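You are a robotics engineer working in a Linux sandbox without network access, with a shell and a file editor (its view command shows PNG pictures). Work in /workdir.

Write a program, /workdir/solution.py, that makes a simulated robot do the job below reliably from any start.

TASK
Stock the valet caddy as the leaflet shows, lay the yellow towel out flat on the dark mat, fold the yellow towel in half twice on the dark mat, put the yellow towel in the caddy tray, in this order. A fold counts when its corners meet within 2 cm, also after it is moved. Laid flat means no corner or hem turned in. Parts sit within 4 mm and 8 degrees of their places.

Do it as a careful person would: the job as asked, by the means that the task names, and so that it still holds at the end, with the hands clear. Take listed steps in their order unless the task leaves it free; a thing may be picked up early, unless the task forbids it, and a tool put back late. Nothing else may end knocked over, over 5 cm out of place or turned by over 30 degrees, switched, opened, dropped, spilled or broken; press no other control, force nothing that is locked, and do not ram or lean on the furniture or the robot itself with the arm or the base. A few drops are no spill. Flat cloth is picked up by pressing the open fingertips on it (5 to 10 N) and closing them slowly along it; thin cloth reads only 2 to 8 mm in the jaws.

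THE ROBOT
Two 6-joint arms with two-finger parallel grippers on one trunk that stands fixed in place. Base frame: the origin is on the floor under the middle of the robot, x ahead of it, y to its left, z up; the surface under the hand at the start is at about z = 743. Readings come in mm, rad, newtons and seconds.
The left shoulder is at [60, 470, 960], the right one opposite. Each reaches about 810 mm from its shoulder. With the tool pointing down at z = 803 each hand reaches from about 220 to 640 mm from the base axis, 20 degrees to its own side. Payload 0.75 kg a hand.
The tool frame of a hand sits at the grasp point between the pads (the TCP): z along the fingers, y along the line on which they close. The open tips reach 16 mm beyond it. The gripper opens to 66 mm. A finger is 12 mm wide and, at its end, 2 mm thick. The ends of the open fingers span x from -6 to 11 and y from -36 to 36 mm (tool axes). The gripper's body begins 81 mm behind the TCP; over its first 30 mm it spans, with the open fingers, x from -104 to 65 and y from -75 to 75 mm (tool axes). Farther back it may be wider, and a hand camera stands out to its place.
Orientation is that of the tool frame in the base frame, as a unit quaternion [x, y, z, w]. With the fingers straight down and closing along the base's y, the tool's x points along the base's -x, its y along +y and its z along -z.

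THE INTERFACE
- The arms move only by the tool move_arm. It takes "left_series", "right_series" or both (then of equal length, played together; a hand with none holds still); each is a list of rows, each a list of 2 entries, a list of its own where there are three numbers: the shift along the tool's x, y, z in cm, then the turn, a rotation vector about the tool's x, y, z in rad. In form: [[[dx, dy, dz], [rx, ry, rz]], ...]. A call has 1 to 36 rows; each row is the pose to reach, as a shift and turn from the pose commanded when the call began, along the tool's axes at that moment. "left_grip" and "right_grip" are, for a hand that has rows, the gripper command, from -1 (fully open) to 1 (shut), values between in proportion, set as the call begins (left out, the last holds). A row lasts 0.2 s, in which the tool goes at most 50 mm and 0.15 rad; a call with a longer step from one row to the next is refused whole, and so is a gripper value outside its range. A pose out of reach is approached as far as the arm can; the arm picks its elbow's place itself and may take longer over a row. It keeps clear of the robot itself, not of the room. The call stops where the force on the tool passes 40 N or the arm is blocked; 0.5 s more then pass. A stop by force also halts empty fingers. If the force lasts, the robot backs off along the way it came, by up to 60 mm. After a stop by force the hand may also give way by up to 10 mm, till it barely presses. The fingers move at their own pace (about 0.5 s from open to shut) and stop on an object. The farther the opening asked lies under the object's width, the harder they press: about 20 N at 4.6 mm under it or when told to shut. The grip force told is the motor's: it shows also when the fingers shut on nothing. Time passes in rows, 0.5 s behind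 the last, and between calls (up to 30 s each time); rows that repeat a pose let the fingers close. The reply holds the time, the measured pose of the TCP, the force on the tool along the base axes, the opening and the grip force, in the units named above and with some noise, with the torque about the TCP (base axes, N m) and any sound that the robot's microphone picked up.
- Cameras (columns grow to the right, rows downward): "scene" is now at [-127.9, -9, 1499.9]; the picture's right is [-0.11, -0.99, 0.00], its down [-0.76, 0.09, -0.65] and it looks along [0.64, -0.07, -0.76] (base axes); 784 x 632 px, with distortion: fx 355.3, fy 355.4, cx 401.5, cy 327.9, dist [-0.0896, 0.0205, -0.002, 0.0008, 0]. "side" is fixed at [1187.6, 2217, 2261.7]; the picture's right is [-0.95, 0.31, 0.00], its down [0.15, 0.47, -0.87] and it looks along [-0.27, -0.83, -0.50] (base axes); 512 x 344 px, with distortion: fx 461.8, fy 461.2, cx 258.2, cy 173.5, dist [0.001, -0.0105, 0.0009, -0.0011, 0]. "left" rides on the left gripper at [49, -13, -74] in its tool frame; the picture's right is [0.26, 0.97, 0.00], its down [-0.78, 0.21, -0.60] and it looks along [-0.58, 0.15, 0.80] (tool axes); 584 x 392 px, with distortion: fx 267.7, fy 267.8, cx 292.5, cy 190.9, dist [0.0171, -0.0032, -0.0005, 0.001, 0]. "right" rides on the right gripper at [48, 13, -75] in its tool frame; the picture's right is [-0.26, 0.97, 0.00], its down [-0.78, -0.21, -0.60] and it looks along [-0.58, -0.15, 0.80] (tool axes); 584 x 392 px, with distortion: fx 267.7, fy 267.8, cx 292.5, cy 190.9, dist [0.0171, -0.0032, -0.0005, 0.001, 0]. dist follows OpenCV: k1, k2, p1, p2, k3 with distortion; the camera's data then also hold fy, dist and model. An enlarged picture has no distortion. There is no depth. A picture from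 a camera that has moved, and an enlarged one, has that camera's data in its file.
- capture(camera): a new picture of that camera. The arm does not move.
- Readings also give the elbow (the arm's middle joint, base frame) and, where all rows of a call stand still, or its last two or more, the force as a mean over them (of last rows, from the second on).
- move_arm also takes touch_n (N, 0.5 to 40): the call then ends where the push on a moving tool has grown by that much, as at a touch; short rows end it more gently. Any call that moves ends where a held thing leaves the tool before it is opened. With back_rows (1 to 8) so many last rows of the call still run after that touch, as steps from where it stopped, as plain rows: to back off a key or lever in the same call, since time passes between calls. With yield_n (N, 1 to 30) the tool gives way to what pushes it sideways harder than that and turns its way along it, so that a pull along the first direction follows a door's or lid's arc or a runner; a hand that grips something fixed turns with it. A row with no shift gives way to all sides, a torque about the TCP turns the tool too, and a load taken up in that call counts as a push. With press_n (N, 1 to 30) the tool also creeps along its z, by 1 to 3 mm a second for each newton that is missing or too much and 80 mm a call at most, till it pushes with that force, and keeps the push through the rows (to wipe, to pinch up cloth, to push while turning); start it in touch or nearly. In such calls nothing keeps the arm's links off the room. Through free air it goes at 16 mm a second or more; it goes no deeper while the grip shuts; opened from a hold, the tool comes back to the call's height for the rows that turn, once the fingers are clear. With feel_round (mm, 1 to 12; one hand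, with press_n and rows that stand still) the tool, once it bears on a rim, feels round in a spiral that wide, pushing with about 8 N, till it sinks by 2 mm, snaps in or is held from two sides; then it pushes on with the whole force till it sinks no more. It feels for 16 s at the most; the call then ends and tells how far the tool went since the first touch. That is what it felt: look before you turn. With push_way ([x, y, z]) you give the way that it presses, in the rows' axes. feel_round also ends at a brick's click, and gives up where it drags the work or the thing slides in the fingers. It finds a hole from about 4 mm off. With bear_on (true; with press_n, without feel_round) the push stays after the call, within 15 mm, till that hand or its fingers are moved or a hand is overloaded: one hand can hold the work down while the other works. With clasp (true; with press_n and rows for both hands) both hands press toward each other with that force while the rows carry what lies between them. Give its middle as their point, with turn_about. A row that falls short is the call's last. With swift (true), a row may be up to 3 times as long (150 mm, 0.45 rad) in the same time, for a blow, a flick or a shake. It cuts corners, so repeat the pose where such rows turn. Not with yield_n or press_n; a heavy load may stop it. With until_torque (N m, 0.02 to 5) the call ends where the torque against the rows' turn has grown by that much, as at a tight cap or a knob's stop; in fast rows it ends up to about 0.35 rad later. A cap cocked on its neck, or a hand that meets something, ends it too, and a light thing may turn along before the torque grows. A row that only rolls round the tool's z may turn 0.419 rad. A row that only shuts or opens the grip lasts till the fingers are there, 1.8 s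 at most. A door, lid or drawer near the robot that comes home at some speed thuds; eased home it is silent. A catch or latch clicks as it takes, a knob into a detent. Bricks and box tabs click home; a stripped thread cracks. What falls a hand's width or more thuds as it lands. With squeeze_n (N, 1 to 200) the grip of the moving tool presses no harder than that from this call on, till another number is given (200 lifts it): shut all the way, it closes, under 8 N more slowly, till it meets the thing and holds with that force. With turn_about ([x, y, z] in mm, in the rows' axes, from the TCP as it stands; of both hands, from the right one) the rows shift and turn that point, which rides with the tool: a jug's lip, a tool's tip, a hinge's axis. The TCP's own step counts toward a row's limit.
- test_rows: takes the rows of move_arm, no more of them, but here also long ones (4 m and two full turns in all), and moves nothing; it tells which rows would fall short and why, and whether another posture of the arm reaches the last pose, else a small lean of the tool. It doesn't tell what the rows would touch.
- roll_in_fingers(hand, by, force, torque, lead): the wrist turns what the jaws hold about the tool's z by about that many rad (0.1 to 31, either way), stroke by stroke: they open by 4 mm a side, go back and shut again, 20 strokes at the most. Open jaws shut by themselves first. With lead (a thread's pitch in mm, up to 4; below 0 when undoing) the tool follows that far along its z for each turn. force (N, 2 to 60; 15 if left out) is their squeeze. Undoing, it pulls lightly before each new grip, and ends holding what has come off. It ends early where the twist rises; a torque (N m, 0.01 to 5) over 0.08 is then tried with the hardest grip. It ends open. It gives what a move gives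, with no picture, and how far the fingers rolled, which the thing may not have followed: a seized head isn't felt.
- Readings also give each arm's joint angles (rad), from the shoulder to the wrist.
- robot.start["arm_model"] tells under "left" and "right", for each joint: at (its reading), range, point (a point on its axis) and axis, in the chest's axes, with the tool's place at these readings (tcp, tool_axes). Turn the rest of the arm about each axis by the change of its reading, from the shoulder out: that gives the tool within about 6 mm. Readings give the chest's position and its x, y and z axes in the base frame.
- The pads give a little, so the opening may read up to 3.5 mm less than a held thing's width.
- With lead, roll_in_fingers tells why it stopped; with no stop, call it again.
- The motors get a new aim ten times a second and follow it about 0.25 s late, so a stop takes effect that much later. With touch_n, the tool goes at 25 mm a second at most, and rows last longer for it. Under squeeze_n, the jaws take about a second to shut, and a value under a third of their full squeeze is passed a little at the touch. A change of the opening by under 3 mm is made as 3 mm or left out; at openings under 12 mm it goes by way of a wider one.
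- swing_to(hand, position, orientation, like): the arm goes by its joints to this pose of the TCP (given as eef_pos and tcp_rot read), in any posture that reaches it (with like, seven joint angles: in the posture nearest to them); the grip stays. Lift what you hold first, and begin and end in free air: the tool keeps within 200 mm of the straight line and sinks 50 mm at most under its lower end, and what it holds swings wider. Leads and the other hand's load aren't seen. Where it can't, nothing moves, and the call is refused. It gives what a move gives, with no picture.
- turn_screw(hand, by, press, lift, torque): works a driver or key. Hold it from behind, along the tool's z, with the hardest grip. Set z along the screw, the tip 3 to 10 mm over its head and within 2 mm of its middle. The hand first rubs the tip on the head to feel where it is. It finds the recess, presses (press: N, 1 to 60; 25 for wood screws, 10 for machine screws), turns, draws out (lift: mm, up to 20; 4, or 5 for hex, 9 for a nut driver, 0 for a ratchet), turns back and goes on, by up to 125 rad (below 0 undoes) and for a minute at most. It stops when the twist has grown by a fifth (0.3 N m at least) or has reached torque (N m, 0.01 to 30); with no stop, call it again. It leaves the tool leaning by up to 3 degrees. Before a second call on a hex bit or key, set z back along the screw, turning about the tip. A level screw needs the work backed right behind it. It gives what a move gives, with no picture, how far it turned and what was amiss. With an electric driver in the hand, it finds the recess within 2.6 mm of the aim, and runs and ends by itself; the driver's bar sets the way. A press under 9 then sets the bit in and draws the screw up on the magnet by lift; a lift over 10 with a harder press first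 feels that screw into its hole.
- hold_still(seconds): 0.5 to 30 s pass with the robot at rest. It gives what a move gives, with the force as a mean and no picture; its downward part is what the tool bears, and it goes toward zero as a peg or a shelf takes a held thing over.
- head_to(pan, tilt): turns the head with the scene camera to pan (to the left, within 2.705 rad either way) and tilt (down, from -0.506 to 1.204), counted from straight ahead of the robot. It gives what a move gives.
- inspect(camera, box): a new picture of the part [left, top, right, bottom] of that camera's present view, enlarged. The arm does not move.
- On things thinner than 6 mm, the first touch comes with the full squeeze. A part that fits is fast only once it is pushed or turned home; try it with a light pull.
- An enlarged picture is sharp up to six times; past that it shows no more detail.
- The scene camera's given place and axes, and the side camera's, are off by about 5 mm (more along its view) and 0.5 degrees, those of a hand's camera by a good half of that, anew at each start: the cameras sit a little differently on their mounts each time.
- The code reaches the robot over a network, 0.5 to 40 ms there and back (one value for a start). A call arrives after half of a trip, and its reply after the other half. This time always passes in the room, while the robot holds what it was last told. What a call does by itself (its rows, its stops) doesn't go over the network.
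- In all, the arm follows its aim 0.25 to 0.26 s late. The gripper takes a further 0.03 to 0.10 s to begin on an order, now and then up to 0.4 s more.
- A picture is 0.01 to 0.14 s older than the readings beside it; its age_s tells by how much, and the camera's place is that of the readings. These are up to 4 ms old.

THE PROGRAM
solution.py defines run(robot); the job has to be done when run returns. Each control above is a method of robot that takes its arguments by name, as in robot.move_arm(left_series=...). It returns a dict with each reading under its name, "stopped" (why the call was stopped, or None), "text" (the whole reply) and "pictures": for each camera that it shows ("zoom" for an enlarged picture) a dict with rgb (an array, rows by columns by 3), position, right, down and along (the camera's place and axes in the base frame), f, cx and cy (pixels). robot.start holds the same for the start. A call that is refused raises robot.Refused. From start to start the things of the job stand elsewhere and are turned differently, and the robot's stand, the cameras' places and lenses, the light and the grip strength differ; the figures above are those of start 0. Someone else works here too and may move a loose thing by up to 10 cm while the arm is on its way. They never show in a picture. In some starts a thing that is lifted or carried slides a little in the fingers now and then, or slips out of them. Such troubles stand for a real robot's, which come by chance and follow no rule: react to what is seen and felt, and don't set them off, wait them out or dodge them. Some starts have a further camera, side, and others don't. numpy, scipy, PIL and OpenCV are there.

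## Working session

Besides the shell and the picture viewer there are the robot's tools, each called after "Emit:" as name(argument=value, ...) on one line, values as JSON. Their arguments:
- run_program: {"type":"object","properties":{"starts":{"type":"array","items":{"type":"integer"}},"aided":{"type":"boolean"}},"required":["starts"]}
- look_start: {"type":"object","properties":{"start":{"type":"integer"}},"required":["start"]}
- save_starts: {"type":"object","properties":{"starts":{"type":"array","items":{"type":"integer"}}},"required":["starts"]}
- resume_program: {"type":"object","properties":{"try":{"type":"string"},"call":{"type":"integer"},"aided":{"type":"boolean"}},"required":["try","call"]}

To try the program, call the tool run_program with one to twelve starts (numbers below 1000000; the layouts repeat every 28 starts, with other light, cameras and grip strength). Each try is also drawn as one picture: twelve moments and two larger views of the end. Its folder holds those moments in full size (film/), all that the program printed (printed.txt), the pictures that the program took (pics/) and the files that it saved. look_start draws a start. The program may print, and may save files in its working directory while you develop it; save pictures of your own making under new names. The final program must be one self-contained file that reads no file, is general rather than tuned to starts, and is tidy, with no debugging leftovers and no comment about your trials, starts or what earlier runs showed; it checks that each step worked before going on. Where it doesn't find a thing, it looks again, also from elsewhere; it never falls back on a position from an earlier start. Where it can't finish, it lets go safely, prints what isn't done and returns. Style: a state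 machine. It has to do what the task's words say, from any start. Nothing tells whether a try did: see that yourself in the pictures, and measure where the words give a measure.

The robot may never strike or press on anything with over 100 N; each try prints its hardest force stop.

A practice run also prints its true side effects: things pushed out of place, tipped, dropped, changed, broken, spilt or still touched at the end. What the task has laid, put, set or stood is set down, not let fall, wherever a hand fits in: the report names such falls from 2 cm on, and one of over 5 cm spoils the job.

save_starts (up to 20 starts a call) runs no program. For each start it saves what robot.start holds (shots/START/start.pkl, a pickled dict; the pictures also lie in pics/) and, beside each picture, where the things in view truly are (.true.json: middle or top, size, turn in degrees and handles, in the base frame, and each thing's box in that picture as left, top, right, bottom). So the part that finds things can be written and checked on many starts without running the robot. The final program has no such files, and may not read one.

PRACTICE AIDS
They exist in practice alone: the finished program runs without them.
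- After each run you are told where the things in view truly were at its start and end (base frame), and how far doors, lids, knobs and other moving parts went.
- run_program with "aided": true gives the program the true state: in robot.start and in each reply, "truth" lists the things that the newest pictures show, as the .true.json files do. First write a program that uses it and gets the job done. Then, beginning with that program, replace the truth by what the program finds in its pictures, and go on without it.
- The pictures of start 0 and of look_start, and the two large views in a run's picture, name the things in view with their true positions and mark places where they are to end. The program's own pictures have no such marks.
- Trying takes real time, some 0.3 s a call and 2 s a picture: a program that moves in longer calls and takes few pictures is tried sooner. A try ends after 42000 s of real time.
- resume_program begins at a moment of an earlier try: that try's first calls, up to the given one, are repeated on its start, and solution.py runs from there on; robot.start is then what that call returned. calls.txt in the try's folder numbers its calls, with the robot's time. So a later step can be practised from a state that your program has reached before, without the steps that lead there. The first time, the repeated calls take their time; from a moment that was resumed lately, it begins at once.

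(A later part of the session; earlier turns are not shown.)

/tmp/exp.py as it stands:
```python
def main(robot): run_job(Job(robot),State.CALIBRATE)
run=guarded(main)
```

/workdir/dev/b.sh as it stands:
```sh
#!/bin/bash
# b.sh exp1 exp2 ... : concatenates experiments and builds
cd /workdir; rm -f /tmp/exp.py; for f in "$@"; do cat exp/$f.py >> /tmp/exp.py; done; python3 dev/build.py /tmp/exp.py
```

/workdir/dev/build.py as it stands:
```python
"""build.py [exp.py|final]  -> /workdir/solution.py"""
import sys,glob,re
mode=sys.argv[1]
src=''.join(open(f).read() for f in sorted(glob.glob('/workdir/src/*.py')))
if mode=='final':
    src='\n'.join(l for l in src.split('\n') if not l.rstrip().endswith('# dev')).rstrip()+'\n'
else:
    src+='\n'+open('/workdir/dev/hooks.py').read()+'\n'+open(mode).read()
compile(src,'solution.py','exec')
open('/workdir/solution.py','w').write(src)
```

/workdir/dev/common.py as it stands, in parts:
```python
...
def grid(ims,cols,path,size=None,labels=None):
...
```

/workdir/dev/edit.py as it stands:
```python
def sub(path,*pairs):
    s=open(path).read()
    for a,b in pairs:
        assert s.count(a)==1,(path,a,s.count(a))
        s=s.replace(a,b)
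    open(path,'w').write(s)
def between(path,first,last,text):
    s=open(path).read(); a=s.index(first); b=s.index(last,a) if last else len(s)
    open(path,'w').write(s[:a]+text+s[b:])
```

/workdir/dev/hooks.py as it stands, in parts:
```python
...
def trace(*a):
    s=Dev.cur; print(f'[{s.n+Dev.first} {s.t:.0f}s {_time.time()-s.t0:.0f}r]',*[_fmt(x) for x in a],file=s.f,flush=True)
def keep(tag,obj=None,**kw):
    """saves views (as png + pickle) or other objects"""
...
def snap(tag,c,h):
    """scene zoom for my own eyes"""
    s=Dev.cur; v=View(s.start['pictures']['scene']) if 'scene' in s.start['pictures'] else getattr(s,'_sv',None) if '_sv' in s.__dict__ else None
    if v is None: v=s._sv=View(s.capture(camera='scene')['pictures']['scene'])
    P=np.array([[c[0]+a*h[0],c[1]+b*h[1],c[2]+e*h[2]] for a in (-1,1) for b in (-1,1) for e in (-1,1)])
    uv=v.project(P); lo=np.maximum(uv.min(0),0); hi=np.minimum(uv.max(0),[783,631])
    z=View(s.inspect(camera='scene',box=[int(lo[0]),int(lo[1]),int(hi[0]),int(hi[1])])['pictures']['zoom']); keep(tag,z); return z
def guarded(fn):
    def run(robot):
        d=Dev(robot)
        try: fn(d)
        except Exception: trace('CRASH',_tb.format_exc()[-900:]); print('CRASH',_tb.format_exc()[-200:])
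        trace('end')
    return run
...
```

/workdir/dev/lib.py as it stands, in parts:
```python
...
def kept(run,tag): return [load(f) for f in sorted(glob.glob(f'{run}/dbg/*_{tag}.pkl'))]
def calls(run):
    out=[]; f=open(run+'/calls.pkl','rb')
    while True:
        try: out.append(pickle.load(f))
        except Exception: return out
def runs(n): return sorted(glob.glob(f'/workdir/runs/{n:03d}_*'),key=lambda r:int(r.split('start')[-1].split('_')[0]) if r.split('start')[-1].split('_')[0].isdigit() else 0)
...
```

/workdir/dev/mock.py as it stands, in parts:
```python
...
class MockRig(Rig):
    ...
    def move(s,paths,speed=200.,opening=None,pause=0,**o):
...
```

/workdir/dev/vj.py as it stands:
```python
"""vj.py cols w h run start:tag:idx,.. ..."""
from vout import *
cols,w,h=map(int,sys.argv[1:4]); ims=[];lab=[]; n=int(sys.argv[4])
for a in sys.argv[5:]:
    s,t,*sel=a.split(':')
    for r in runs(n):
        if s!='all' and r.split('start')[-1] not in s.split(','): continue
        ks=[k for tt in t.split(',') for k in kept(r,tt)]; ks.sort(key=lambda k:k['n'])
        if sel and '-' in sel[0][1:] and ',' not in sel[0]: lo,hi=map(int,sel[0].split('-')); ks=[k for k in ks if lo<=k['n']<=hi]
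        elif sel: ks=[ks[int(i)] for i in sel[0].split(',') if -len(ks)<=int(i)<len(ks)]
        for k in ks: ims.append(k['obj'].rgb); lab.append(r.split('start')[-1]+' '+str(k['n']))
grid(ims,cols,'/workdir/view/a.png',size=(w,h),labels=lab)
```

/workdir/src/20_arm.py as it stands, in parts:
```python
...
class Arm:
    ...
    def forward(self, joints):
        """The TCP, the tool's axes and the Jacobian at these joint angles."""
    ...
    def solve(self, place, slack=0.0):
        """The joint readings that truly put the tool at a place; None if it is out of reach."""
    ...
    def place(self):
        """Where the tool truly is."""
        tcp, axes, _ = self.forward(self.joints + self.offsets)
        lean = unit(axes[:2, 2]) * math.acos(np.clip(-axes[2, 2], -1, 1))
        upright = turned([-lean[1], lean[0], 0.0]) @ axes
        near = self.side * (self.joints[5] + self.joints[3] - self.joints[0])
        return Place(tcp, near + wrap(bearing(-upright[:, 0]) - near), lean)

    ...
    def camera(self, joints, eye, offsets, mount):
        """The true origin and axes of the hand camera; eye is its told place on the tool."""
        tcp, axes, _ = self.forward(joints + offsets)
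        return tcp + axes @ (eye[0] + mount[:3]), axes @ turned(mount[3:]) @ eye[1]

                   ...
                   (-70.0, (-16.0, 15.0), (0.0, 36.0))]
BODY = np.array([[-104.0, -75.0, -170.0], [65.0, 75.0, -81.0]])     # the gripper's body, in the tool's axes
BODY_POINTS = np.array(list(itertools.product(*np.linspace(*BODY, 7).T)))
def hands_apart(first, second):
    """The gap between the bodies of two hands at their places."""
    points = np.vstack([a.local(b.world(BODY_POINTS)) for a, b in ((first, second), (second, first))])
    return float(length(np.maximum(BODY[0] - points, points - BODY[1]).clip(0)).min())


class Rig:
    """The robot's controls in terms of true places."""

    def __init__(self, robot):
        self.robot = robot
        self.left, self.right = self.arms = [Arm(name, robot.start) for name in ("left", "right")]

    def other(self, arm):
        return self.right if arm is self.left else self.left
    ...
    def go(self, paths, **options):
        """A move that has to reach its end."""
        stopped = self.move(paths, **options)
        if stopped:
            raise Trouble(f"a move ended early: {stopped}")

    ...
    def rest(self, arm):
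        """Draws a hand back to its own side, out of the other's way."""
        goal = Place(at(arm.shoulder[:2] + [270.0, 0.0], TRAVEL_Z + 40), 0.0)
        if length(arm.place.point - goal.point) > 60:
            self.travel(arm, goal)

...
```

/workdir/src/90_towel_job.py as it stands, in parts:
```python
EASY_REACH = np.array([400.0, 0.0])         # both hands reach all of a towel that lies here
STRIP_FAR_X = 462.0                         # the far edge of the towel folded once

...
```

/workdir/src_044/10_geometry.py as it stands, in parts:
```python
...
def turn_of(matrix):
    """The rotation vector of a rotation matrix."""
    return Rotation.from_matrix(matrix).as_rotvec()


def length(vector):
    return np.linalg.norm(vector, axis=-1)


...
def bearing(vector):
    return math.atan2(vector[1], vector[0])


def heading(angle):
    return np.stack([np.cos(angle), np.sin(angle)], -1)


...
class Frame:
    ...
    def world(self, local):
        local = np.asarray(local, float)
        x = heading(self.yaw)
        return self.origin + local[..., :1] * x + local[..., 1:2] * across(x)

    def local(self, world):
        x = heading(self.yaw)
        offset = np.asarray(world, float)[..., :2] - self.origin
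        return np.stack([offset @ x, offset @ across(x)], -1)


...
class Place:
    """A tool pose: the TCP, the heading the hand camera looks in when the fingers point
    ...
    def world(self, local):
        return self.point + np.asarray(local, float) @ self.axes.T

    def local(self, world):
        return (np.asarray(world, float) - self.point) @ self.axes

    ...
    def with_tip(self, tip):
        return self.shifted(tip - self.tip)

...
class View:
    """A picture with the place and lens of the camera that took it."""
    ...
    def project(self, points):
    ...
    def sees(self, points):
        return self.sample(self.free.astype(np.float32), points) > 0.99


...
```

```bash
cd /workdir && python3 -c "
import cv2
a=cv2.imread('start0/pics/000_scene.png'); b=cv2.imread('start0/pics/000_side.png')
b=cv2.resize(b[60:260,230:430],(632,632),interpolation=cv2.INTER_CUBIC)
import numpy as np; cv2.imwrite('view/a.png',np.hstack([a,b]))"; cd dev; python3 - <<'EOF'
from lib import *
for r in runs(44)+runs(40):
    for n,name,kw,rep in calls(r):
        if "would meet" in rep.get('text','') and name=='move_arm':
            a='left' if 'left hand out' in rep['text'] else 'right'
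            R=Rotation.from_quat(rep[a+'_tcp_rot']).as_matrix(); p=np.array(rep[a+'_eef_pos']); o='right' if a=='left' else 'left'
            P=p+BODY_POINTS@R.T
            print(r[-7:],n,a,p,'yaw',round(bearing(-R[:,0]),2),'z',R[:,2],'deckgap',np.maximum(P[:,0]-170,P[:,2]-835).min().round(),rep[o+'_eef_pos'])
EOF
```

```text
_start1 526 left [ 253.3 -171.5  775.2] yaw 0.09 z [ 0.28 -0.52 -0.8 ] deckgap -8.0 [547.7, -179.3, 767.4]
start16 392 right [226.7  -1.5 765.1] yaw -0.2 z [ 0.03  0.03 -1.  ] deckgap 7.0 [332.2, 339.3, 782.2]
start16 393 right [226.4  -1.9 763.5] yaw -0.2 z [ 0.03  0.03 -1.  ] deckgap 5.0 [332.2, 339.3, 782.2]
start16 394 right [226.5  -1.4 763. ] yaw -0.2 z [ 0.03  0.03 -1.  ] deckgap 4.0 [332.2, 339.3, 782.2]
start16 395 right [226.5  -1.4 763. ] yaw -0.2 z [ 0.03  0.03 -1.  ] deckgap 4.0 [332.2, 339.3, 782.2]
start16 396 right [226.4  -1.3 761.9] yaw -0.2 z [ 0.03  0.03 -1.  ] deckgap 3.0 [332.2, 339.3, 782.2]
start16 397 right [229.5   9.6 760.8] yaw -0.21 z [ 0.03  0.04 -1.  ] deckgap 2.0 [332.2, 339.3, 782.2]
start22 684 left [ 254.6 -128.9  769.2] yaw 0.02 z [ 0.23 -0.25 -0.94] deckgap 2.0 [533.3, -143.9, 767.2]
start25 462 left [253.  100.5 767.1] yaw -1.65 z [ 0.06 -0.   -1.  ] deckgap 8.0 [324.0, -482.8, 1053.5]
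start25 463 left [253.1 100.3 766.4] yaw -1.65 z [ 0.06 -0.   -1.  ] deckgap 8.0 [324.0, -482.8, 1053.5]
start25 464 left [253.2 100.4 765.4] yaw -1.65 z [ 0.06 -0.   -1.  ] deckgap 7.0 [324.0, -482.8, 1053.5]
start25 465 left [253.2 100.4 764.9] yaw -1.65 z [ 0.06 -0.   -1.  ] deckgap 6.0 [324.0, -482.8, 1053.5]
start25 466 left [253.1 100.4 764.5] yaw -1.65 z [ 0.06 -0.   -1.  ] deckgap 6.0 [324.0, -482.8, 1053.5]
start25 474 right [ 236.9 -150.5  766.2] yaw 1.54 z [ 0.04 -0.03 -1.  ] deckgap 7.0 [274.4, 103.7, 764.1]
start25 475 right [ 236.9 -150.5  766.2] yaw 1.54 z [ 0.04 -0.03 -1.  ] deckgap 7.0 [274.4, 103.7, 764.1]
start25 476 right [ 237.  -150.2  765. ] yaw 1.54 z [ 0.04 -0.03 -1.  ] deckgap 6.0 [274.4, 103.7, 764.1]
start25 477 right [ 236.9 -150.4  764.5] yaw 1.54 z [ 0.04 -0.03 -1.  ] deckgap 5.0 [274.4, 103.7, 764.1]
start25 478 right [ 236.9 -150.4  764.5] yaw 1.54 z [ 0.04 -0.03 -1.  ] deckgap 5.0 [274.4, 103.7, 764.1]
start25 586 left [253.2 110.5 767.5] yaw -1.38 z [ 0.05 -0.   -1.  ] deckgap 9.0 [467.4, -102.4, 1049.7]
start25 587 left [253.  110.7 766.1] yaw -1.38 z [ 0.05 -0.   -1.  ] deckgap 8.0 [467.4, -102.4, 1049.7]
start25 588 left [252.9 110.6 765.1] yaw -1.38 z [ 0.05 -0.   -1.  ] deckgap 7.0 [467.4, -102.4, 1049.7]
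start25 589 left [252.9 110.5 764.8] yaw -1.38 z [ 0.05 -0.   -1.  ] deckgap 6.0 [467.4, -102.4, 1049.7]
start25 590 left [252.9 110.5 764.8] yaw -1.38 z [ 0.05 -0.   -1.  ] deckgap 6.0 [467.4, -102.4, 1049.7]
start25 598 right [ 242.8 -144.   765.5] yaw 1.68 z [ 0.03 -0.03 -1.  ] deckgap 6.0 [272.5, 119.7, 762.8]
start25 599 right [ 242.8 -144.   765.5] yaw 1.68 z [ 0.03 -0.03 -1.  ] deckgap 6.0 [272.5, 119.7, 762.8]
start25 600 right [ 242.8 -144.   765.5] yaw 1.68 z [ 0.03 -0.03 -1.  ] deckgap 6.0 [272.5, 119.7, 762.8]
start25 601 right [ 242.8 -144.   765.5] yaw 1.68 z [ 0.03 -0.03 -1.  ] deckgap 6.0 [272.5, 119.7, 762.8]
start25 602 right [ 242.8 -144.   765.5] yaw 1.68 z [ 0.03 -0.03 -1.  ] deckgap 6.0 [272.5, 119.7, 762.8]
start25 632 left [255.9 135.4 766.4] yaw -1.54 z [ 0.06 -0.   -1.  ] deckgap 8.0 [329.5, -477.5, 1045.5]
start25 633 left [256.  135.6 764.9] yaw -1.54 z [ 0.06  0.   -1.  ] deckgap 7.0 [329.5, -477.5, 1045.5]
start25 634 left [256.  135.5 763.9] yaw -1.54 z [ 0.06  0.   -1.  ] deckgap 6.0 [329.5, -477.5, 1045.5]
start25 635 left [256.  135.5 763.9] yaw -1.54 z [ 0.06  0.   -1.  ] deckgap 6.0 [329.5, -477.5, 1045.5]
start25 636 left [256.  135.5 763.9] yaw -1.54 z [ 0.06  0.   -1.  ] deckgap 6.0 [329.5, -477.5, 1045.5]
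start26 382 right [217.8  -1.2 762.8] yaw -0.17 z [ 0.    0.01 -1.  ] deckgap 8.0 [321.8, 349.0, 781.7]
start26 416 right [206.1   0.7 790.7] yaw -0.1 z [ 0.01  0.02 -1.  ] deckgap 35.0 [322.6, 350.4, 784.5]
start26 417 right [206.1   0.7 790.7] yaw -0.1 z [ 0.01  0.02 -1.  ] deckgap 35.0 [322.6, 350.4, 784.5]
start26 418 right [206.1   0.7 790.7] yaw -0.1 z [ 0.01  0.02 -1.  ] deckgap 35.0 [322.6, 350.4, 784.5]
start26 419 right [206.1   0.7 790.7] yaw -0.1 z [ 0.01  0.02 -1.  ] deckgap 35.0 [322.6, 350.4, 784.5]
start26 420 right [206.1   0.7 790.7] yaw -0.1 z [ 0.01  0.02 -1.  ] deckgap 35.0 [322.6, 350.4, 784.5]
start26 421 right [206.1   0.7 790.7] yaw -0.1 z [ 0.01  0.02 -1.  ] deckgap 35.0 [322.6, 350.4, 784.5]
start26 422 right [206.1   0.6 790.7] yaw -0.1 z [ 0.01  0.02 -1.  ] deckgap 35.0 [322.6, 350.4, 784.5]
start26 518 left [231.  159.1 818.5] yaw -1.86 z [ 0.04  0.03 -1.  ] deckgap 58.0 [333.9, -467.4, 1045.6]
start26 530 left [233.7 162.2 816.6] yaw -1.88 z [ 0.05  0.03 -1.  ] deckgap 55.0 [330.9, -469.9, 1056.5]
start19 494 right [ 249.9 -123.6  764.1] yaw 1.46 z [ 0.03  0.03 -1.  ] deckgap 6.0 [266.7, 167.6, 771.0]
start19 495 right [ 249.8 -123.6  764.1] yaw 1.46 z [ 0.03  0.03 -1.  ] deckgap 6.0 [266.7, 167.6, 771.0]
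start19 496 right [ 249.8 -123.6  764.1] yaw 1.46 z [ 0.03  0.03 -1.  ] deckgap 6.0 [266.7, 167.6, 771.0]
start19 497 right [ 249.8 -123.6  764.1] yaw 1.46 z [ 0.03  0.03 -1.  ] deckgap 6.0 [266.7, 167.6, 771.0]
start19 498 right [ 250.  -123.4  763.7] yaw 1.46 z [ 0.03  0.03 -1.  ] deckgap 5.0 [266.7, 167.6, 771.0]
start25 412 right [243.5  67.6 761. ] yaw 0.05 z [ 0.07 -0.03 -1.  ] deckgap -0.0 [333.0, 364.7, 785.2]
start25 413 right [243.2  67.7 760.1] yaw 0.05 z [ 0.07 -0.03 -1.  ] deckgap -1.0 [333.0, 364.7, 785.2]
start25 414 right [243.2  67.7 760.1] yaw 0.05 z [ 0.07 -0.03 -1.  ] deckgap -1.0 [333.0, 364.7, 785.2]
start25 415 right [243.2  67.8 759.8] yaw 0.05 z [ 0.07 -0.03 -1.  ] deckgap -1.0 [333.0, 364.7, 785.2]
start25 416 right [242.9  68.5 759.4] yaw 0.05 z [ 0.07 -0.02 -1.  ] deckgap -1.0 [332.9, 364.7, 785.2]
```

View /workdir/view/a.png

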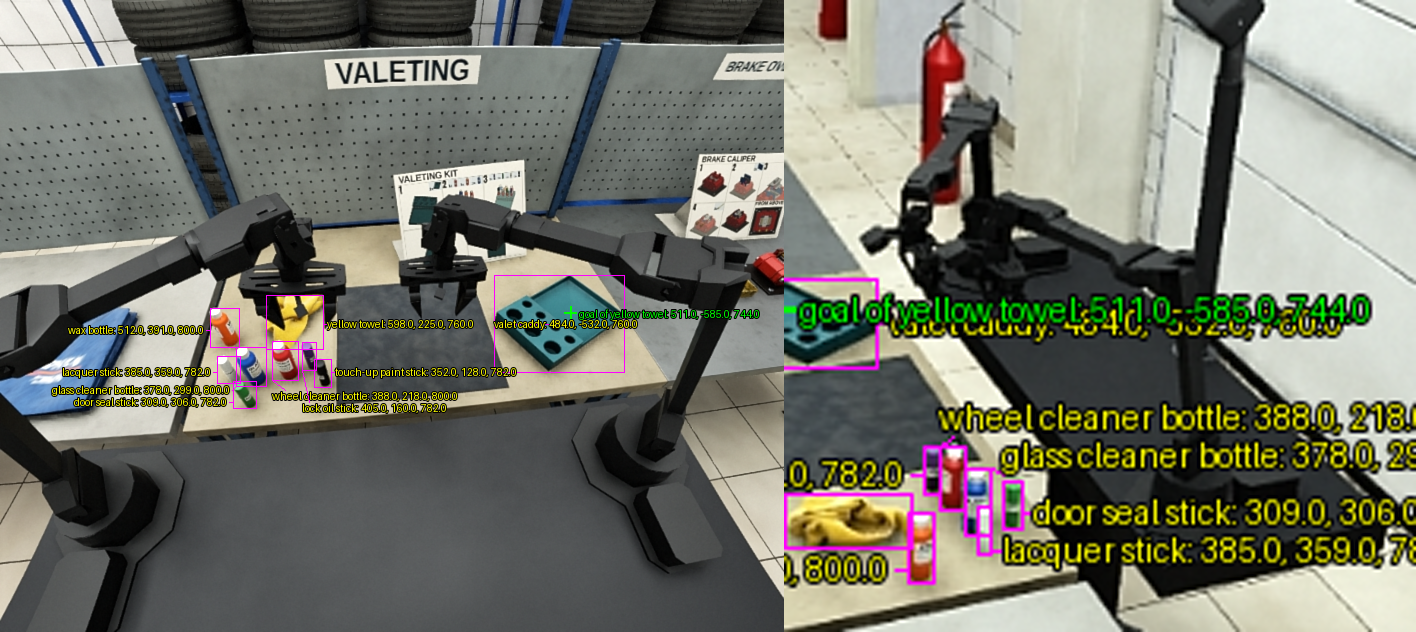

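```bash
cd /workdir && cat > exp/p1.py <<'EOF'
def main(robot):
    rig=Rig(robot); L,R=rig.arms
    def P(x,y,z,yaw,lean): t=np.array([x,y,z],float); return Place(t,yaw,np.array(lean,float)).with_tip(t)
    rig.rest(L); rig.rest(R)
    rig.go({L:P(440,60,850,0,(0,-.1)),R:P(300,-40,900,0,(.6,0))},opening=0.0)
    def test(d):
        kw={}
        for arm,pl in d.items():
            origin,axes,_=arm.forward(arm.joints+arm.lag); j=arm.solve(pl,slack=.1)
            if j is None: return 'x'
            tcp,tool,_=arm.forward(j); kw[arm.name+'_series']=[[(axes.T@(tcp-origin)/10).tolist(),turn_of(axes.T@tool).tolist()]]
        t=robot.test_rows(**kw)['text']
        if 'fall short' in t: trace(t[:300].replace('\n',' '))
        return '#' if 'fall short' in t else '.'
    for fl in ((0,-.35),(.15,-.2),(.28,-.42)):
        for yaw in (0,.15):
            print('far',fl,yaw,*[f'{ln}:'+''.join(test({L:P(441,-22,757,0,fl),R:P(441-sp,-22,757,yaw,ln*heading(yaw))}) for sp in (80,90,100,110,120,130)) for ln in (.5,.65,.8)])
    for yaw in (0,.15,.3):
        print('deck',yaw,*[f'{ln}:'+''.join(test({L:P(460,200,900,0,(0,0)),R:P(x,60,744,yaw,ln*heading(yaw))}) for x in (270,280,290,300,310,320,330)) for ln in (.55,.65,.75,.85)])
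    rig.go({L:P(441,-22,800,0,(.15,-.2)),R:P(300,-22,800,0,(.65,0))})
    for sp in (130,120,110,100,90,80):
        try:
            rig._keep_apart=lambda w:None
            print(sp,rig.move({R:P(441-sp,-22,800,0,(.65,0))},speed=40,pause=2),np.round(L.place.tip-R.place.tip),round(hands_apart(L.place,R.place)))
        except Trouble as t: print(t)
    snap('hands',np.array([400,-20,860.]),(120,120,100)); keep('side',View(robot.inspect(camera='side',box=[220,110,340,220])['pictures']['zoom']))
run=guarded(main)
EOF
dev/b.sh p1
```

```text
(no output)
```

Emit:
run_program(starts=[1], aided=true)

```text
start 1: the program ran to its end; ended at 19 s after 204 calls; force stops 0; side effects: none; picture: runs/045_start1/film.png
truly, at the start (base frame, mm): valet caddy middle [439.0, -522.0, 760.0], turned 40.0 degrees; glass cleaner bottle middle [367.0, 435.0, 800.0], turned 121.0 degrees; wax bottle middle [318.0, 204.0, 800.0], turned -105.0 degrees; wheel cleaner bottle middle [328.0, 309.0, 800.0], turned -101.0 degrees; touch-up paint stick middle [248.0, 214.0, 782.0], turned -25.0 degrees; lacquer stick middle [327.0, 373.0, 782.0], turned 0.0 degrees; door seal stick middle [234.0, 355.0, 782.0], turned 169.0 degrees; lock oil stick middle [272.0, 308.0, 782.0], turned 165.0 degrees; yellow towel middle [555.0, 270.0, 762.0], its own corners [[553.0, 299.0, 741.0], [642.0, 264.0, 749.0], [637.0, 253.0, 774.0], [411.0, 285.0, 743.0]], 24% lying open; dark mat top [435.0, -60.0, 743.0], turned -90.0 degrees; caddy tray top [477.0, -567.0, 744.0], turned 40.0 degrees
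truly, at the end (base frame, mm): valet caddy middle [439.0, -522.0, 760.0], turned 40.0 degrees; glass cleaner bottle middle [367.0, 435.0, 800.0], turned 121.0 degrees; wax bottle middle [318.0, 204.0, 800.0], turned -105.0 degrees; wheel cleaner bottle middle [328.0, 309.0, 800.0], turned -101.0 degrees; touch-up paint stick middle [248.0, 214.0, 782.0], turned -25.0 degrees; lacquer stick middle [327.0, 373.0, 782.0], turned 0.0 degrees; door seal stick middle [234.0, 355.0, 782.0], turned 169.0 degrees; lock oil stick middle [272.0, 308.0, 782.0], turned 165.0 degrees; yellow towel middle [555.0, 270.0, 762.0], its own corners [[553.0, 299.0, 741.0], [642.0, 264.0, 749.0], [637.0, 253.0, 774.0], [411.0, 285.0, 743.0]], 24% lying open; dark mat top [435.0, -60.0, 743.0], turned -90.0 degrees; caddy tray top [477.0, -567.0, 744.0], turned 40.0 degrees; valet leaflet middle [801.0, -222.0, 873.0], turned -86.0 degrees
far (0, -0.35) 0 0.5:...... 0.65:...... 0.8:......
far (0, -0.35) 0.15 0.5:...... 0.65:...... 0.8:......
far (0.15, -0.2) 0 0.5:.#.... 0.65:...... 0.8:......
far (0.15, -0.2) 0.15 0.5:#..... 0.65:...... 0.8:......
far (0.28, -0.42) 0 0.5:#..... 0.65:...... 0.8:......
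far (0.28, -0.42) 0.15 0.5:#..... 0.65:...... 0.8:......
deck 0 0.55:#...... 0.65:##..... 0.75:##..... 0.85:#####..
deck 0.15 0.55:##..... 0.65:##..... 0.75:##..... 0.85:######.
deck 0.3 0.55:#...... 0.65:##..... 0.75:##..... 0.85:#####..
130 None [132.  -4.  -1.] 19
120 None [122.  -3.  -2.] 8
110 None [112.  -5.  -3.] 0
100 None [102.  -2.  -2.] 0
90 None [93. -5. -1.] 0
80 None [82. -1. -1.] 0
```

```bash
cd /workdir/dev && python3 vj.py 2 750 600 45 1:hands,side; cut -c1-260 ../runs/045_start1/log.txt | head -5
```

```text
[41 8s 9r] left hand would fall short: row 1 (row 1: the arm would meet the other arm; short by 5.0 mm and 0.0 rad; another posture of the arm reaches the last pose)
[58 8s 11r] left hand would fall short: row 1 (row 1: the arm would meet the other arm; short by 11.0 mm and 0.017 rad; another posture of the arm reaches the last pose) right hand would fall short: row 1 (row 1: the arm would meet the other arm; short by 13.0
[76 8s 12r] left hand would fall short: row 1 (row 1: the arm would meet the other arm; short by 7.0 mm and 0.035 rad; another posture of the arm reaches the last pose)
[94 8s 13r] left hand would fall short: row 1 (row 1: the arm would meet the other arm; short by 10.0 mm and 0.035 rad; another posture of the arm reaches the last pose)
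[112 8s 15r] right hand would fall short: row 1 (row 1: the arm would meet the robot's body; short by 44.0 mm and 0.017 rad; no clear posture reaches the last pose from here; it does with the tool turned by [0.0, 0.262, 0.0] rad about the base axes)
```

View /workdir/view/a.png

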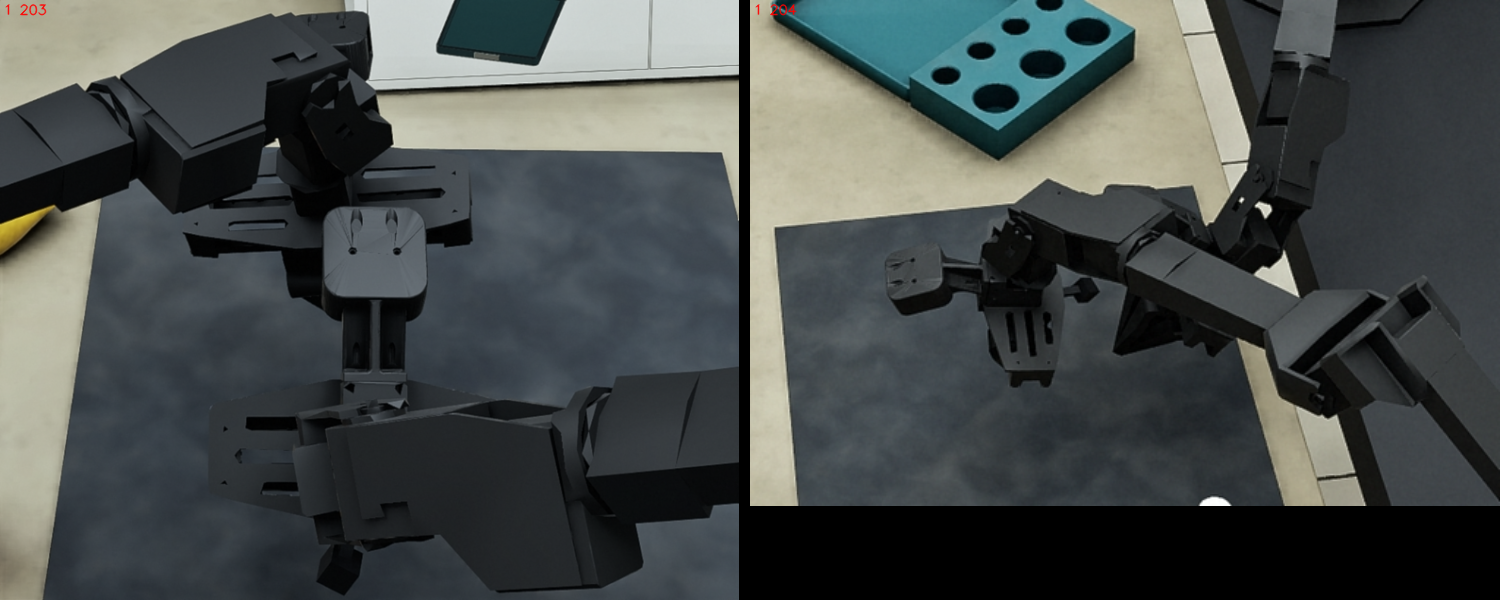

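```bash
cd /workdir && cat > /tmp/e.py <<'EOF'
import sys; sys.path.insert(0,'/workdir/dev')
from edit import *
between('src/20_arm.py','BODY = np.array','class Rig','''# The gripper's body as boxes in the tool's axes: its rail, its stalk and the camera.
BODY = np.array([[[-35.0, -75.0, -170.0], [45.0, 75.0, -81.0]],
                 [[-104.0, -25.0, -150.0], [-35.0, 25.0, -81.0]],
                 [[35.0, -28.0, -100.0], [68.0, 28.0, -62.0]]])
BODY_POINTS = np.array([point for box in BODY for point in itertools.product(*np.linspace(*box, 6).T)])


def hands_apart(first, second):
    """The gap between the bodies of two hands at their places."""
    points = np.vstack([a.local(b.world(BODY_POINTS)) for a, b in ((first, second), (second, first))])[:, None]
    return float(length(np.maximum(BODY[:, 0] - points, points - BODY[:, 1]).clip(0)).min())


''')
sub('src/90_towel_job.py',('STRIP_FAR_X = 462.0','STRIP_FAR_X = 450.0'))
EOF
python3 /tmp/e.py; cd dev; (python3 dry2.py -f 3 5 18 19 > /tmp/a.txt &  OFF=0,12 python3 dry2.py -f 22 25 12 19 > /tmp/b.txt; wait); cat /tmp/a.txt /tmp/b.txt
python3 - <<'EOF'
from lib import *
ims=[];lab=[]
for s in (5,12,18):
    r=f'/workdir/runs/044_start{s}'
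    for tag in ('items','hover'):
        for k in kept(r,tag):
            bad={n:(t['centre'],t['tilt'],t['yaw']) for n,t in k['truth'].items() if t.get('tilt',0)>20}
            if bad: print(s,tag,k['n'],len(k['obj']) if isinstance(k['obj'],list) else 1,bad)
EOF
```

```text
3 [385.0, -10.0] 7 ok 6 0.68
     ('hands', 'FOLD_AGAIN') (0, [([429.0, -60.0, 807.0], np.float64(0.0), [0.21, -0.28]), ([321.0, -61.0, 845.0], np.float64(0.15), [0.64, 0.1])])
5 [485.0, -160.0] 11 ok 6 0.75
     ('hands', 'FOLD_AGAIN') (0, [([441.0, -89.0, 766.0], np.float64(0.01), [0.28, -0.42]), ([330.0, -90.0, 766.0], np.float64(0.0), [0.65, 0.0])])
18 [435.0, -110.0] 37 ok 6 0.65
     ('hands', 'FOLD_AGAIN') (0, [([435.0, -91.0, 883.0], np.float64(-0.0), [0.32, -0.46]), ([318.0, -90.0, 807.0], np.float64(-0.0), [0.65, -0.0])])
19 [435.0, -10.0] 39 ok 6 0.68
     ('hands', 'FOLD_AGAIN') (0, [([430.0, -60.0, 807.0], np.float64(-0.0), [0.21, -0.28]), ([322.0, -61.0, 845.0], np.float64(0.15), [0.64, 0.1])])
22 [385.0, 40.0] 5 ok 6 0.92
25 [435.0, 40.0] 11 ok 6 0.91
12 [435.0, -60.0] 25 ok 6 0.65
     ('hands', 'FOLD_AGAIN') (3, [([435.0, -55.0, 802.0], np.float64(-0.0), [0.18, -0.24]), ([324.0, -53.0, 841.0], np.float64(0.3), [0.62, 0.19])])
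19 [435.0, -10.0] 39 ok 6 0.65
     ('hands', 'FOLD_AGAIN') (0, [([429.0, -61.0, 757.0], np.float64(-0.0), [0.2, -0.28]), ([324.0, -60.0, 757.0], np.float64(0.3), [0.62, 0.19])])
5 items 73 4 {'wheel cleaner bottle': ([374.0, 264.0, 761.0], 90, 169.0), 'touch-up paint stick': ([414.0, 354.0, 753.0], 90, 179.0)}
5 items 81 8 {'wheel cleaner bottle': ([374.0, 264.0, 761.0], 90, 169.0), 'touch-up paint stick': ([414.0, 354.0, 753.0], 90, 179.0)}
5 items 90 12 {'wheel cleaner bottle': ([374.0, 264.0, 761.0], 90, 169.0), 'touch-up paint stick': ([414.0, 354.0, 753.0], 90, 179.0)}
5 items 107 4 {'wheel cleaner bottle': ([374.0, 264.0, 761.0], 90, 169.0), 'touch-up paint stick': ([414.0, 354.0, 753.0], 90, 179.0)}
5 items 116 8 {'wheel cleaner bottle': ([374.0, 264.0, 761.0], 90, 169.0), 'touch-up paint stick': ([414.0, 354.0, 753.0], 90, 179.0)}
5 items 125 12 {'wheel cleaner bottle': ([374.0, 264.0, 761.0], 90, 169.0), 'touch-up paint stick': ([414.0, 354.0, 753.0], 90, 179.0)}
5 items 141 4 {'wheel cleaner bottle': ([374.0, 264.0, 761.0], 90, 169.0), 'touch-up paint stick': ([414.0, 354.0, 753.0], 90, 179.0)}
5 items 149 8 {'wheel cleaner bottle': ([374.0, 264.0, 761.0], 90, 169.0), 'touch-up paint stick': ([414.0, 354.0, 753.0], 90, 179.0)}
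5 items 159 12 {'wheel cleaner bottle': ([374.0, 264.0, 761.0], 90, 169.0), 'touch-up paint stick': ([414.0, 354.0, 753.0], 90, 179.0)}
5 items 175 4 {'wheel cleaner bottle': ([374.0, 264.0, 761.0], 90, 169.0), 'touch-up paint stick': ([414.0, 354.0, 753.0], 90, 179.0)}
5 items 183 8 {'wheel cleaner bottle': ([374.0, 264.0, 761.0], 90, 169.0), 'touch-up paint stick': ([414.0, 354.0, 753.0], 90, 179.0)}
5 items 192 12 {'wheel cleaner bottle': ([374.0, 264.0, 761.0], 90, 169.0), 'touch-up paint stick': ([414.0, 354.0, 753.0], 90, 179.0)}
5 items 209 4 {'wheel cleaner bottle': ([374.0, 264.0, 761.0], 90, 169.0), 'touch-up paint stick': ([414.0, 354.0, 753.0], 90, 179.0)}
5 items 217 8 {'wheel cleaner bottle': ([374.0, 264.0, 761.0], 90, 169.0), 'touch-up paint stick': ([414.0, 354.0, 753.0], 90, 179.0)}
5 items 226 12 {'wheel cleaner bottle': ([374.0, 264.0, 761.0], 90, 169.0), 'touch-up paint stick': ([414.0, 354.0, 753.0], 90, 179.0)}
5 hover 93 1 {'wheel cleaner bottle': ([374.0, 264.0, 761.0], 90, 169.0), 'touch-up paint stick': ([414.0, 354.0, 753.0], 90, 179.0)}
5 hover 128 1 {'wheel cleaner bottle': ([374.0, 264.0, 761.0], 90, 169.0), 'touch-up paint stick': ([414.0, 354.0, 753.0], 90, 179.0)}
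5 hover 162 1 {'wheel cleaner bottle': ([374.0, 264.0, 761.0], 90, 169.0), 'touch-up paint stick': ([414.0, 354.0, 753.0], 90, 179.0)}
5 hover 195 1 {'wheel cleaner bottle': ([374.0, 264.0, 761.0], 90, 169.0), 'touch-up paint stick': ([414.0, 354.0, 753.0], 90, 179.0)}
5 hover 229 1 {'wheel cleaner bottle': ([374.0, 264.0, 761.0], 90, 169.0), 'touch-up paint stick': ([414.0, 354.0, 753.0], 90, 179.0)}
12 items 99 4 {'wax bottle': ([522.0, -301.0, 761.0], 90, -98.0)}
12 items 107 8 {'wax bottle': ([522.0, -301.0, 761.0], 90, -98.0)}
12 items 116 12 {'wax bottle': ([522.0, -301.0, 761.0], 90, -98.0)}
12 items 172 4 {'wax bottle': ([522.0, -301.0, 761.0], 90, -98.0)}
12 items 181 8 {'wax bottle': ([522.0, -301.0, 761.0], 90, -98.0)}
12 items 190 12 {'wax bottle': ([522.0, -301.0, 761.0], 90, -98.0)}
12 items 205 4 {'wax bottle': ([522.0, -301.0, 761.0], 90, -98.0)}
12 items 213 8 {'wax bottle': ([522.0, -301.0, 761.0], 90, -98.0)}
12 items 222 12 {'wax bottle': ([522.0, -301.0, 761.0], 90, -98.0)}
12 items 237 4 {'wax bottle': ([522.0, -301.0, 761.0], 90, -98.0)}
12 items 245 8 {'wax bottle': ([522.0, -301.0, 761.0], 90, -98.0)}
12 items 254 12 {'wax bottle': ([522.0, -301.0, 761.0], 90, -98.0)}
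12 items 269 4 {'wax bottle': ([522.0, -301.0, 761.0], 90, -98.0)}
12 items 277 8 {'wax bottle': ([522.0, -301.0, 761.0], 90, -98.0)}
12 items 287 12 {'wax bottle': ([522.0, -301.0, 761.0], 90, -98.0)}
12 hover 120 1 {'wax bottle': ([522.0, -301.0, 761.0], 90, -98.0)}
12 hover 138 1 {'wax bottle': ([522.0, -301.0, 761.0], 90, -98.0)}
12 hover 159 1 {'wax bottle': ([522.0, -301.0, 761.0], 90, -98.0)}
12 hover 192 1 {'wax bottle': ([522.0, -301.0, 761.0], 90, -98.0)}
12 hover 224 1 {'wax bottle': ([522.0, -301.0, 761.0], 90, -98.0)}
12 hover 256 1 {'wax bottle': ([522.0, -301.0, 761.0], 90, -98.0)}
18 items 134 4 {'glass cleaner bottle': ([229.0, 4.0, 794.0], 53, -105.0)}
18 items 142 8 {'glass cleaner bottle': ([229.0, 4.0, 794.0], 53, -105.0)}
18 items 151 12 {'glass cleaner bottle': ([229.0, 4.0, 794.0], 53, -105.0)}
18 items 172 4 {'glass cleaner bottle': ([229.0, 4.0, 794.0], 53, -105.0)}
18 items 181 8 {'glass cleaner bottle': ([229.0, 4.0, 794.0], 53, -105.0)}
18 items 190 12 {'glass cleaner bottle': ([229.0, 4.0, 794.0], 53, -105.0)}
18 items 206 4 {'glass cleaner bottle': ([229.0, 4.0, 794.0], 53, -105.0)}
18 items 215 8 {'glass cleaner bottle': ([229.0, 4.0, 794.0], 54, -105.0)}
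18 items 224 12 {'glass cleaner bottle': ([229.0, 4.0, 794.0], 54, -105.0)}
18 items 325 4 {'glass cleaner bottle': ([321.0, -397.0, 801.0], 90, -80.0), 'wax bottle': ([310.0, 59.0, 764.0], 90, 156.0)}
18 items 333 8 {'glass cleaner bottle': ([321.0, -397.0, 801.0], 90, -80.0), 'wax bottle': ([310.0, 59.0, 764.0], 90, 156.0)}
18 items 342 12 {'glass cleaner bottle': ([321.0, -397.0, 801.0], 90, -80.0), 'wax bottle': ([310.0, 59.0, 764.0], 90, 156.0)}
18 items 359 4 {'glass cleaner bottle': ([321.0, -397.0, 801.0], 90, -80.0), 'wax bottle': ([310.0, 59.0, 764.0], 90, 156.0)}
18 items 367 8 {'glass cleaner bottle': ([321.0, -397.0, 801.0], 90, -80.0), 'wax bottle': ([310.0, 59.0, 764.0], 90, 156.0)}
18 items 378 12 {'glass cleaner bottle': ([321.0, -397.0, 801.0], 90, -80.0), 'wax bottle': ([310.0, 59.0, 764.0], 90, 156.0)}
18 hover 156 1 {'glass cleaner bottle': ([229.0, 4.0, 794.0], 53, -105.0)}
18 hover 159 1 {'glass cleaner bottle': ([229.0, 4.0, 794.0], 53, -105.0)}
18 hover 193 1 {'glass cleaner bottle': ([229.0, 4.0, 794.0], 53, -105.0)}
18 hover 229 1 {'glass cleaner bottle': ([229.0, 4.0, 794.0], 54, -105.0)}
18 hover 252 1 {'glass cleaner bottle': ([321.0, -401.0, 801.0], 90, -78.0)}
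18 hover 271 1 {'glass cleaner bottle': ([321.0, -401.0, 801.0], 90, -78.0)}
18 hover 345 1 {'glass cleaner bottle': ([321.0, -397.0, 801.0], 90, -80.0), 'wax bottle': ([310.0, 59.0, 764.0], 90, 156.0)}
18 hover 381 1 {'glass cleaner bottle': ([321.0, -397.0, 801.0], 90, -80.0), 'wax bottle': ([310.0, 59.0, 764.0], 90, 156.0)}
```

```bash
cd /workdir && cat > /tmp/e.py <<'EOF'
import sys; sys.path.insert(0,'/workdir/dev')
from edit import *
between('src/20_arm.py',"# The gripper's body as boxes",'BODY_POINTS =','''# The gripper's body as boxes in the tool's axes: its rail, its motor, its stalk and the camera.
BODY = np.array([[[-25.0, -75.0, -111.0], [42.0, 75.0, -81.0]],
                 [[-28.0, -40.0, -170.0], [28.0, 40.0, -111.0]],
                 [[-104.0, -25.0, -150.0], [-28.0, 25.0, -95.0]],
                 [[35.0, -25.0, -90.0], [65.0, 25.0, -62.0]]])
''')
EOF
python3 /tmp/e.py; for s in 5 12 18; do echo == $s; grep -n -m1 -B14 -A1 "TROUBLE" runs/044_start$s/log.txt | cut -c1-250; done; cd dev; python3 - <<'EOF'
from lib import *
ims=[];lab=[]
for s,n,names in ((5,90,['wheel cleaner bottle','touch-up paint stick']),(12,116,['wax bottle']),(18,151,['glass cleaner bottle']),(18,342,['glass cleaner bottle','wax bottle'])):
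    k=[k for k in kept(f'/workdir/runs/044_start{s}','items') if k['n']==n][0]
    for nm in names:
        c=np.array(k['truth'][nm]['centre'])
        for i,v in enumerate(k['obj']):
            if v.sees(c[None])[0]:
                u=v.project(c); ims.append(cv2.getRectSubPix(v.rgb,(150,150),tuple(map(float,u)))); lab.append(f'{s} {nm[:5]} v{i}')
print(len(ims)); grid(ims,8,'/workdir/view/a.png',size=(200,200),labels=lab)
EOF
```

```text
== 5
14-[52 86s 120r] parts [blue,[461.8,306.8],1.00] [orange,[320.8,342.8],0.95] [red,[356.8,186.8],0.76] [black,[389.8,267.8],0.84] [white,[323.8,114.8],0.84] [green,[338.8,267.8],0.76] [purple,[383.8,120.8],0.79]
15-[52 86s 120r] == NEXT_PART
16-[52 86s 120r] SAVED job
17-[52 86s 120r] == HAND_OVER
18-[52 86s 120r] SAVED job
19-[52 86s 121r]   grip gap 29.68 pitch 0.00 roll -0.39
20-[54 94s 130r] red seen 0.89 [-3.0,0.0] [-2.2,-5.4,0.0]
21-[55 96s 132r]   settle [-0.15,0.53] -0.27 4.77
22-[56 100s 136r]   settle [0.24,-0.48] 1.59 3.78
23-[57 101s 138r]   shut 39.80 [-0.5,0.4,77.3] [0.4,-5.3,-1000.0]
24-[59 102s 141r]   held [0.74,0.97,0.53,1.86] 24 0.40
25-[59 102s 141r]   grip gap 63.17 pitch -0.00 roll -0.00
26-[59 102s 141r]   carry at 848.00
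27-[60 105s 148r]    ! move_arm stopped in row 6 (left hand): the held thing left the tool; the commanded pose is now the measured one
28:[60 105s 148r] TROUBLE a part is not in the fingers
29-[60 105s 148r] == FIND_CADDY
== 12
28-[70 115s 168r]   held [0.38,0.17,0.03,-0.18] 0 0.60
29-[72 118s 173r]   set [-1.05,-0.67,0.28] [1.4,-4.3,8.2]
30-[76 123s 179r] == SEAT_PART
31-[76 123s 179r] SAVED job
32-[77 126s 183r]   grip gap 219.40 pitch 0.00 roll -0.00
33-[77 126s 183r]   grip gap 38.51 pitch 0.00 roll -0.00
34-[79 130s 188r] orange seen 0.93 [-3.0,-0.0] [-0.89,1.0,0.0]
35-[80 132s 190r]   settle [-0.17,-0.31] 2.85 7.31
36-[81 137s 195r]   settle [1.76,-0.02] -1.65 3.75
37-[82 138s 197r]   shut 39.90 [-0.7,0.1,74.1] [-0.3,3.8,-1000.0]
38-[84 139s 200r]   held [-0.14,0.71,0.64,-0.69] 0 0.49
39-[84 139s 200r]   grip gap 218.67 pitch 0.00 roll -0.00
40-[84 139s 200r]   carry at 810.00
41-[86 144s 208r]    ! move_arm stopped in row 11 (right hand): the held thing left the tool; the commanded pose is now the measured one
42:[86 144s 208r] TROUBLE a part is not in the fingers
43-[86 144s 208r] == FIND_CADDY
== 18
64-[110 176s 251r] == SEAT_PART
65-[110 176s 251r] SAVED job
66-[111 179s 255r]   grip gap 37.00 pitch 0.00 roll -0.00
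67-[111 179s 255r]   grip gap 39.91 pitch 0.00 roll -0.00
68-[113 184s 260r] blue seen 0.88 [0.0,-3.0] [1.83,0.78,0.0]
69-[114 185s 262r]   settle [-0.59,1.99] -0.05 5.04
70-[115 186s 263r]   settle [-0.68,1.53] -2.10 8.75
71-[116 190s 267r]   settle [-0.23,-2.8] 1.24 5.11
72-[117 191s 268r]   settle [0.62,-0.93] 3.17 12.33
73-[118 193s 270r]   shut 39.50 [1.3,-0.4,79.3] [-12.8,-0.4,-999.9]
74-[120 194s 273r]   held [0.0,0.3,-1.64,2.68] -6 0.49
75-[120 194s 273r]   grip gap 38.33 pitch 0.01 roll -0.00
76-[120 194s 273r]   carry at 810.00
77-[121 196s 276r]    ! move_arm stopped in row 5 (right hand): the held thing left the tool; the commanded pose is now the measured one
78:[121 196s 276r] TROUBLE a part is not in the fingers
79-[121 196s 276r] == FIND_CADDY
28
```

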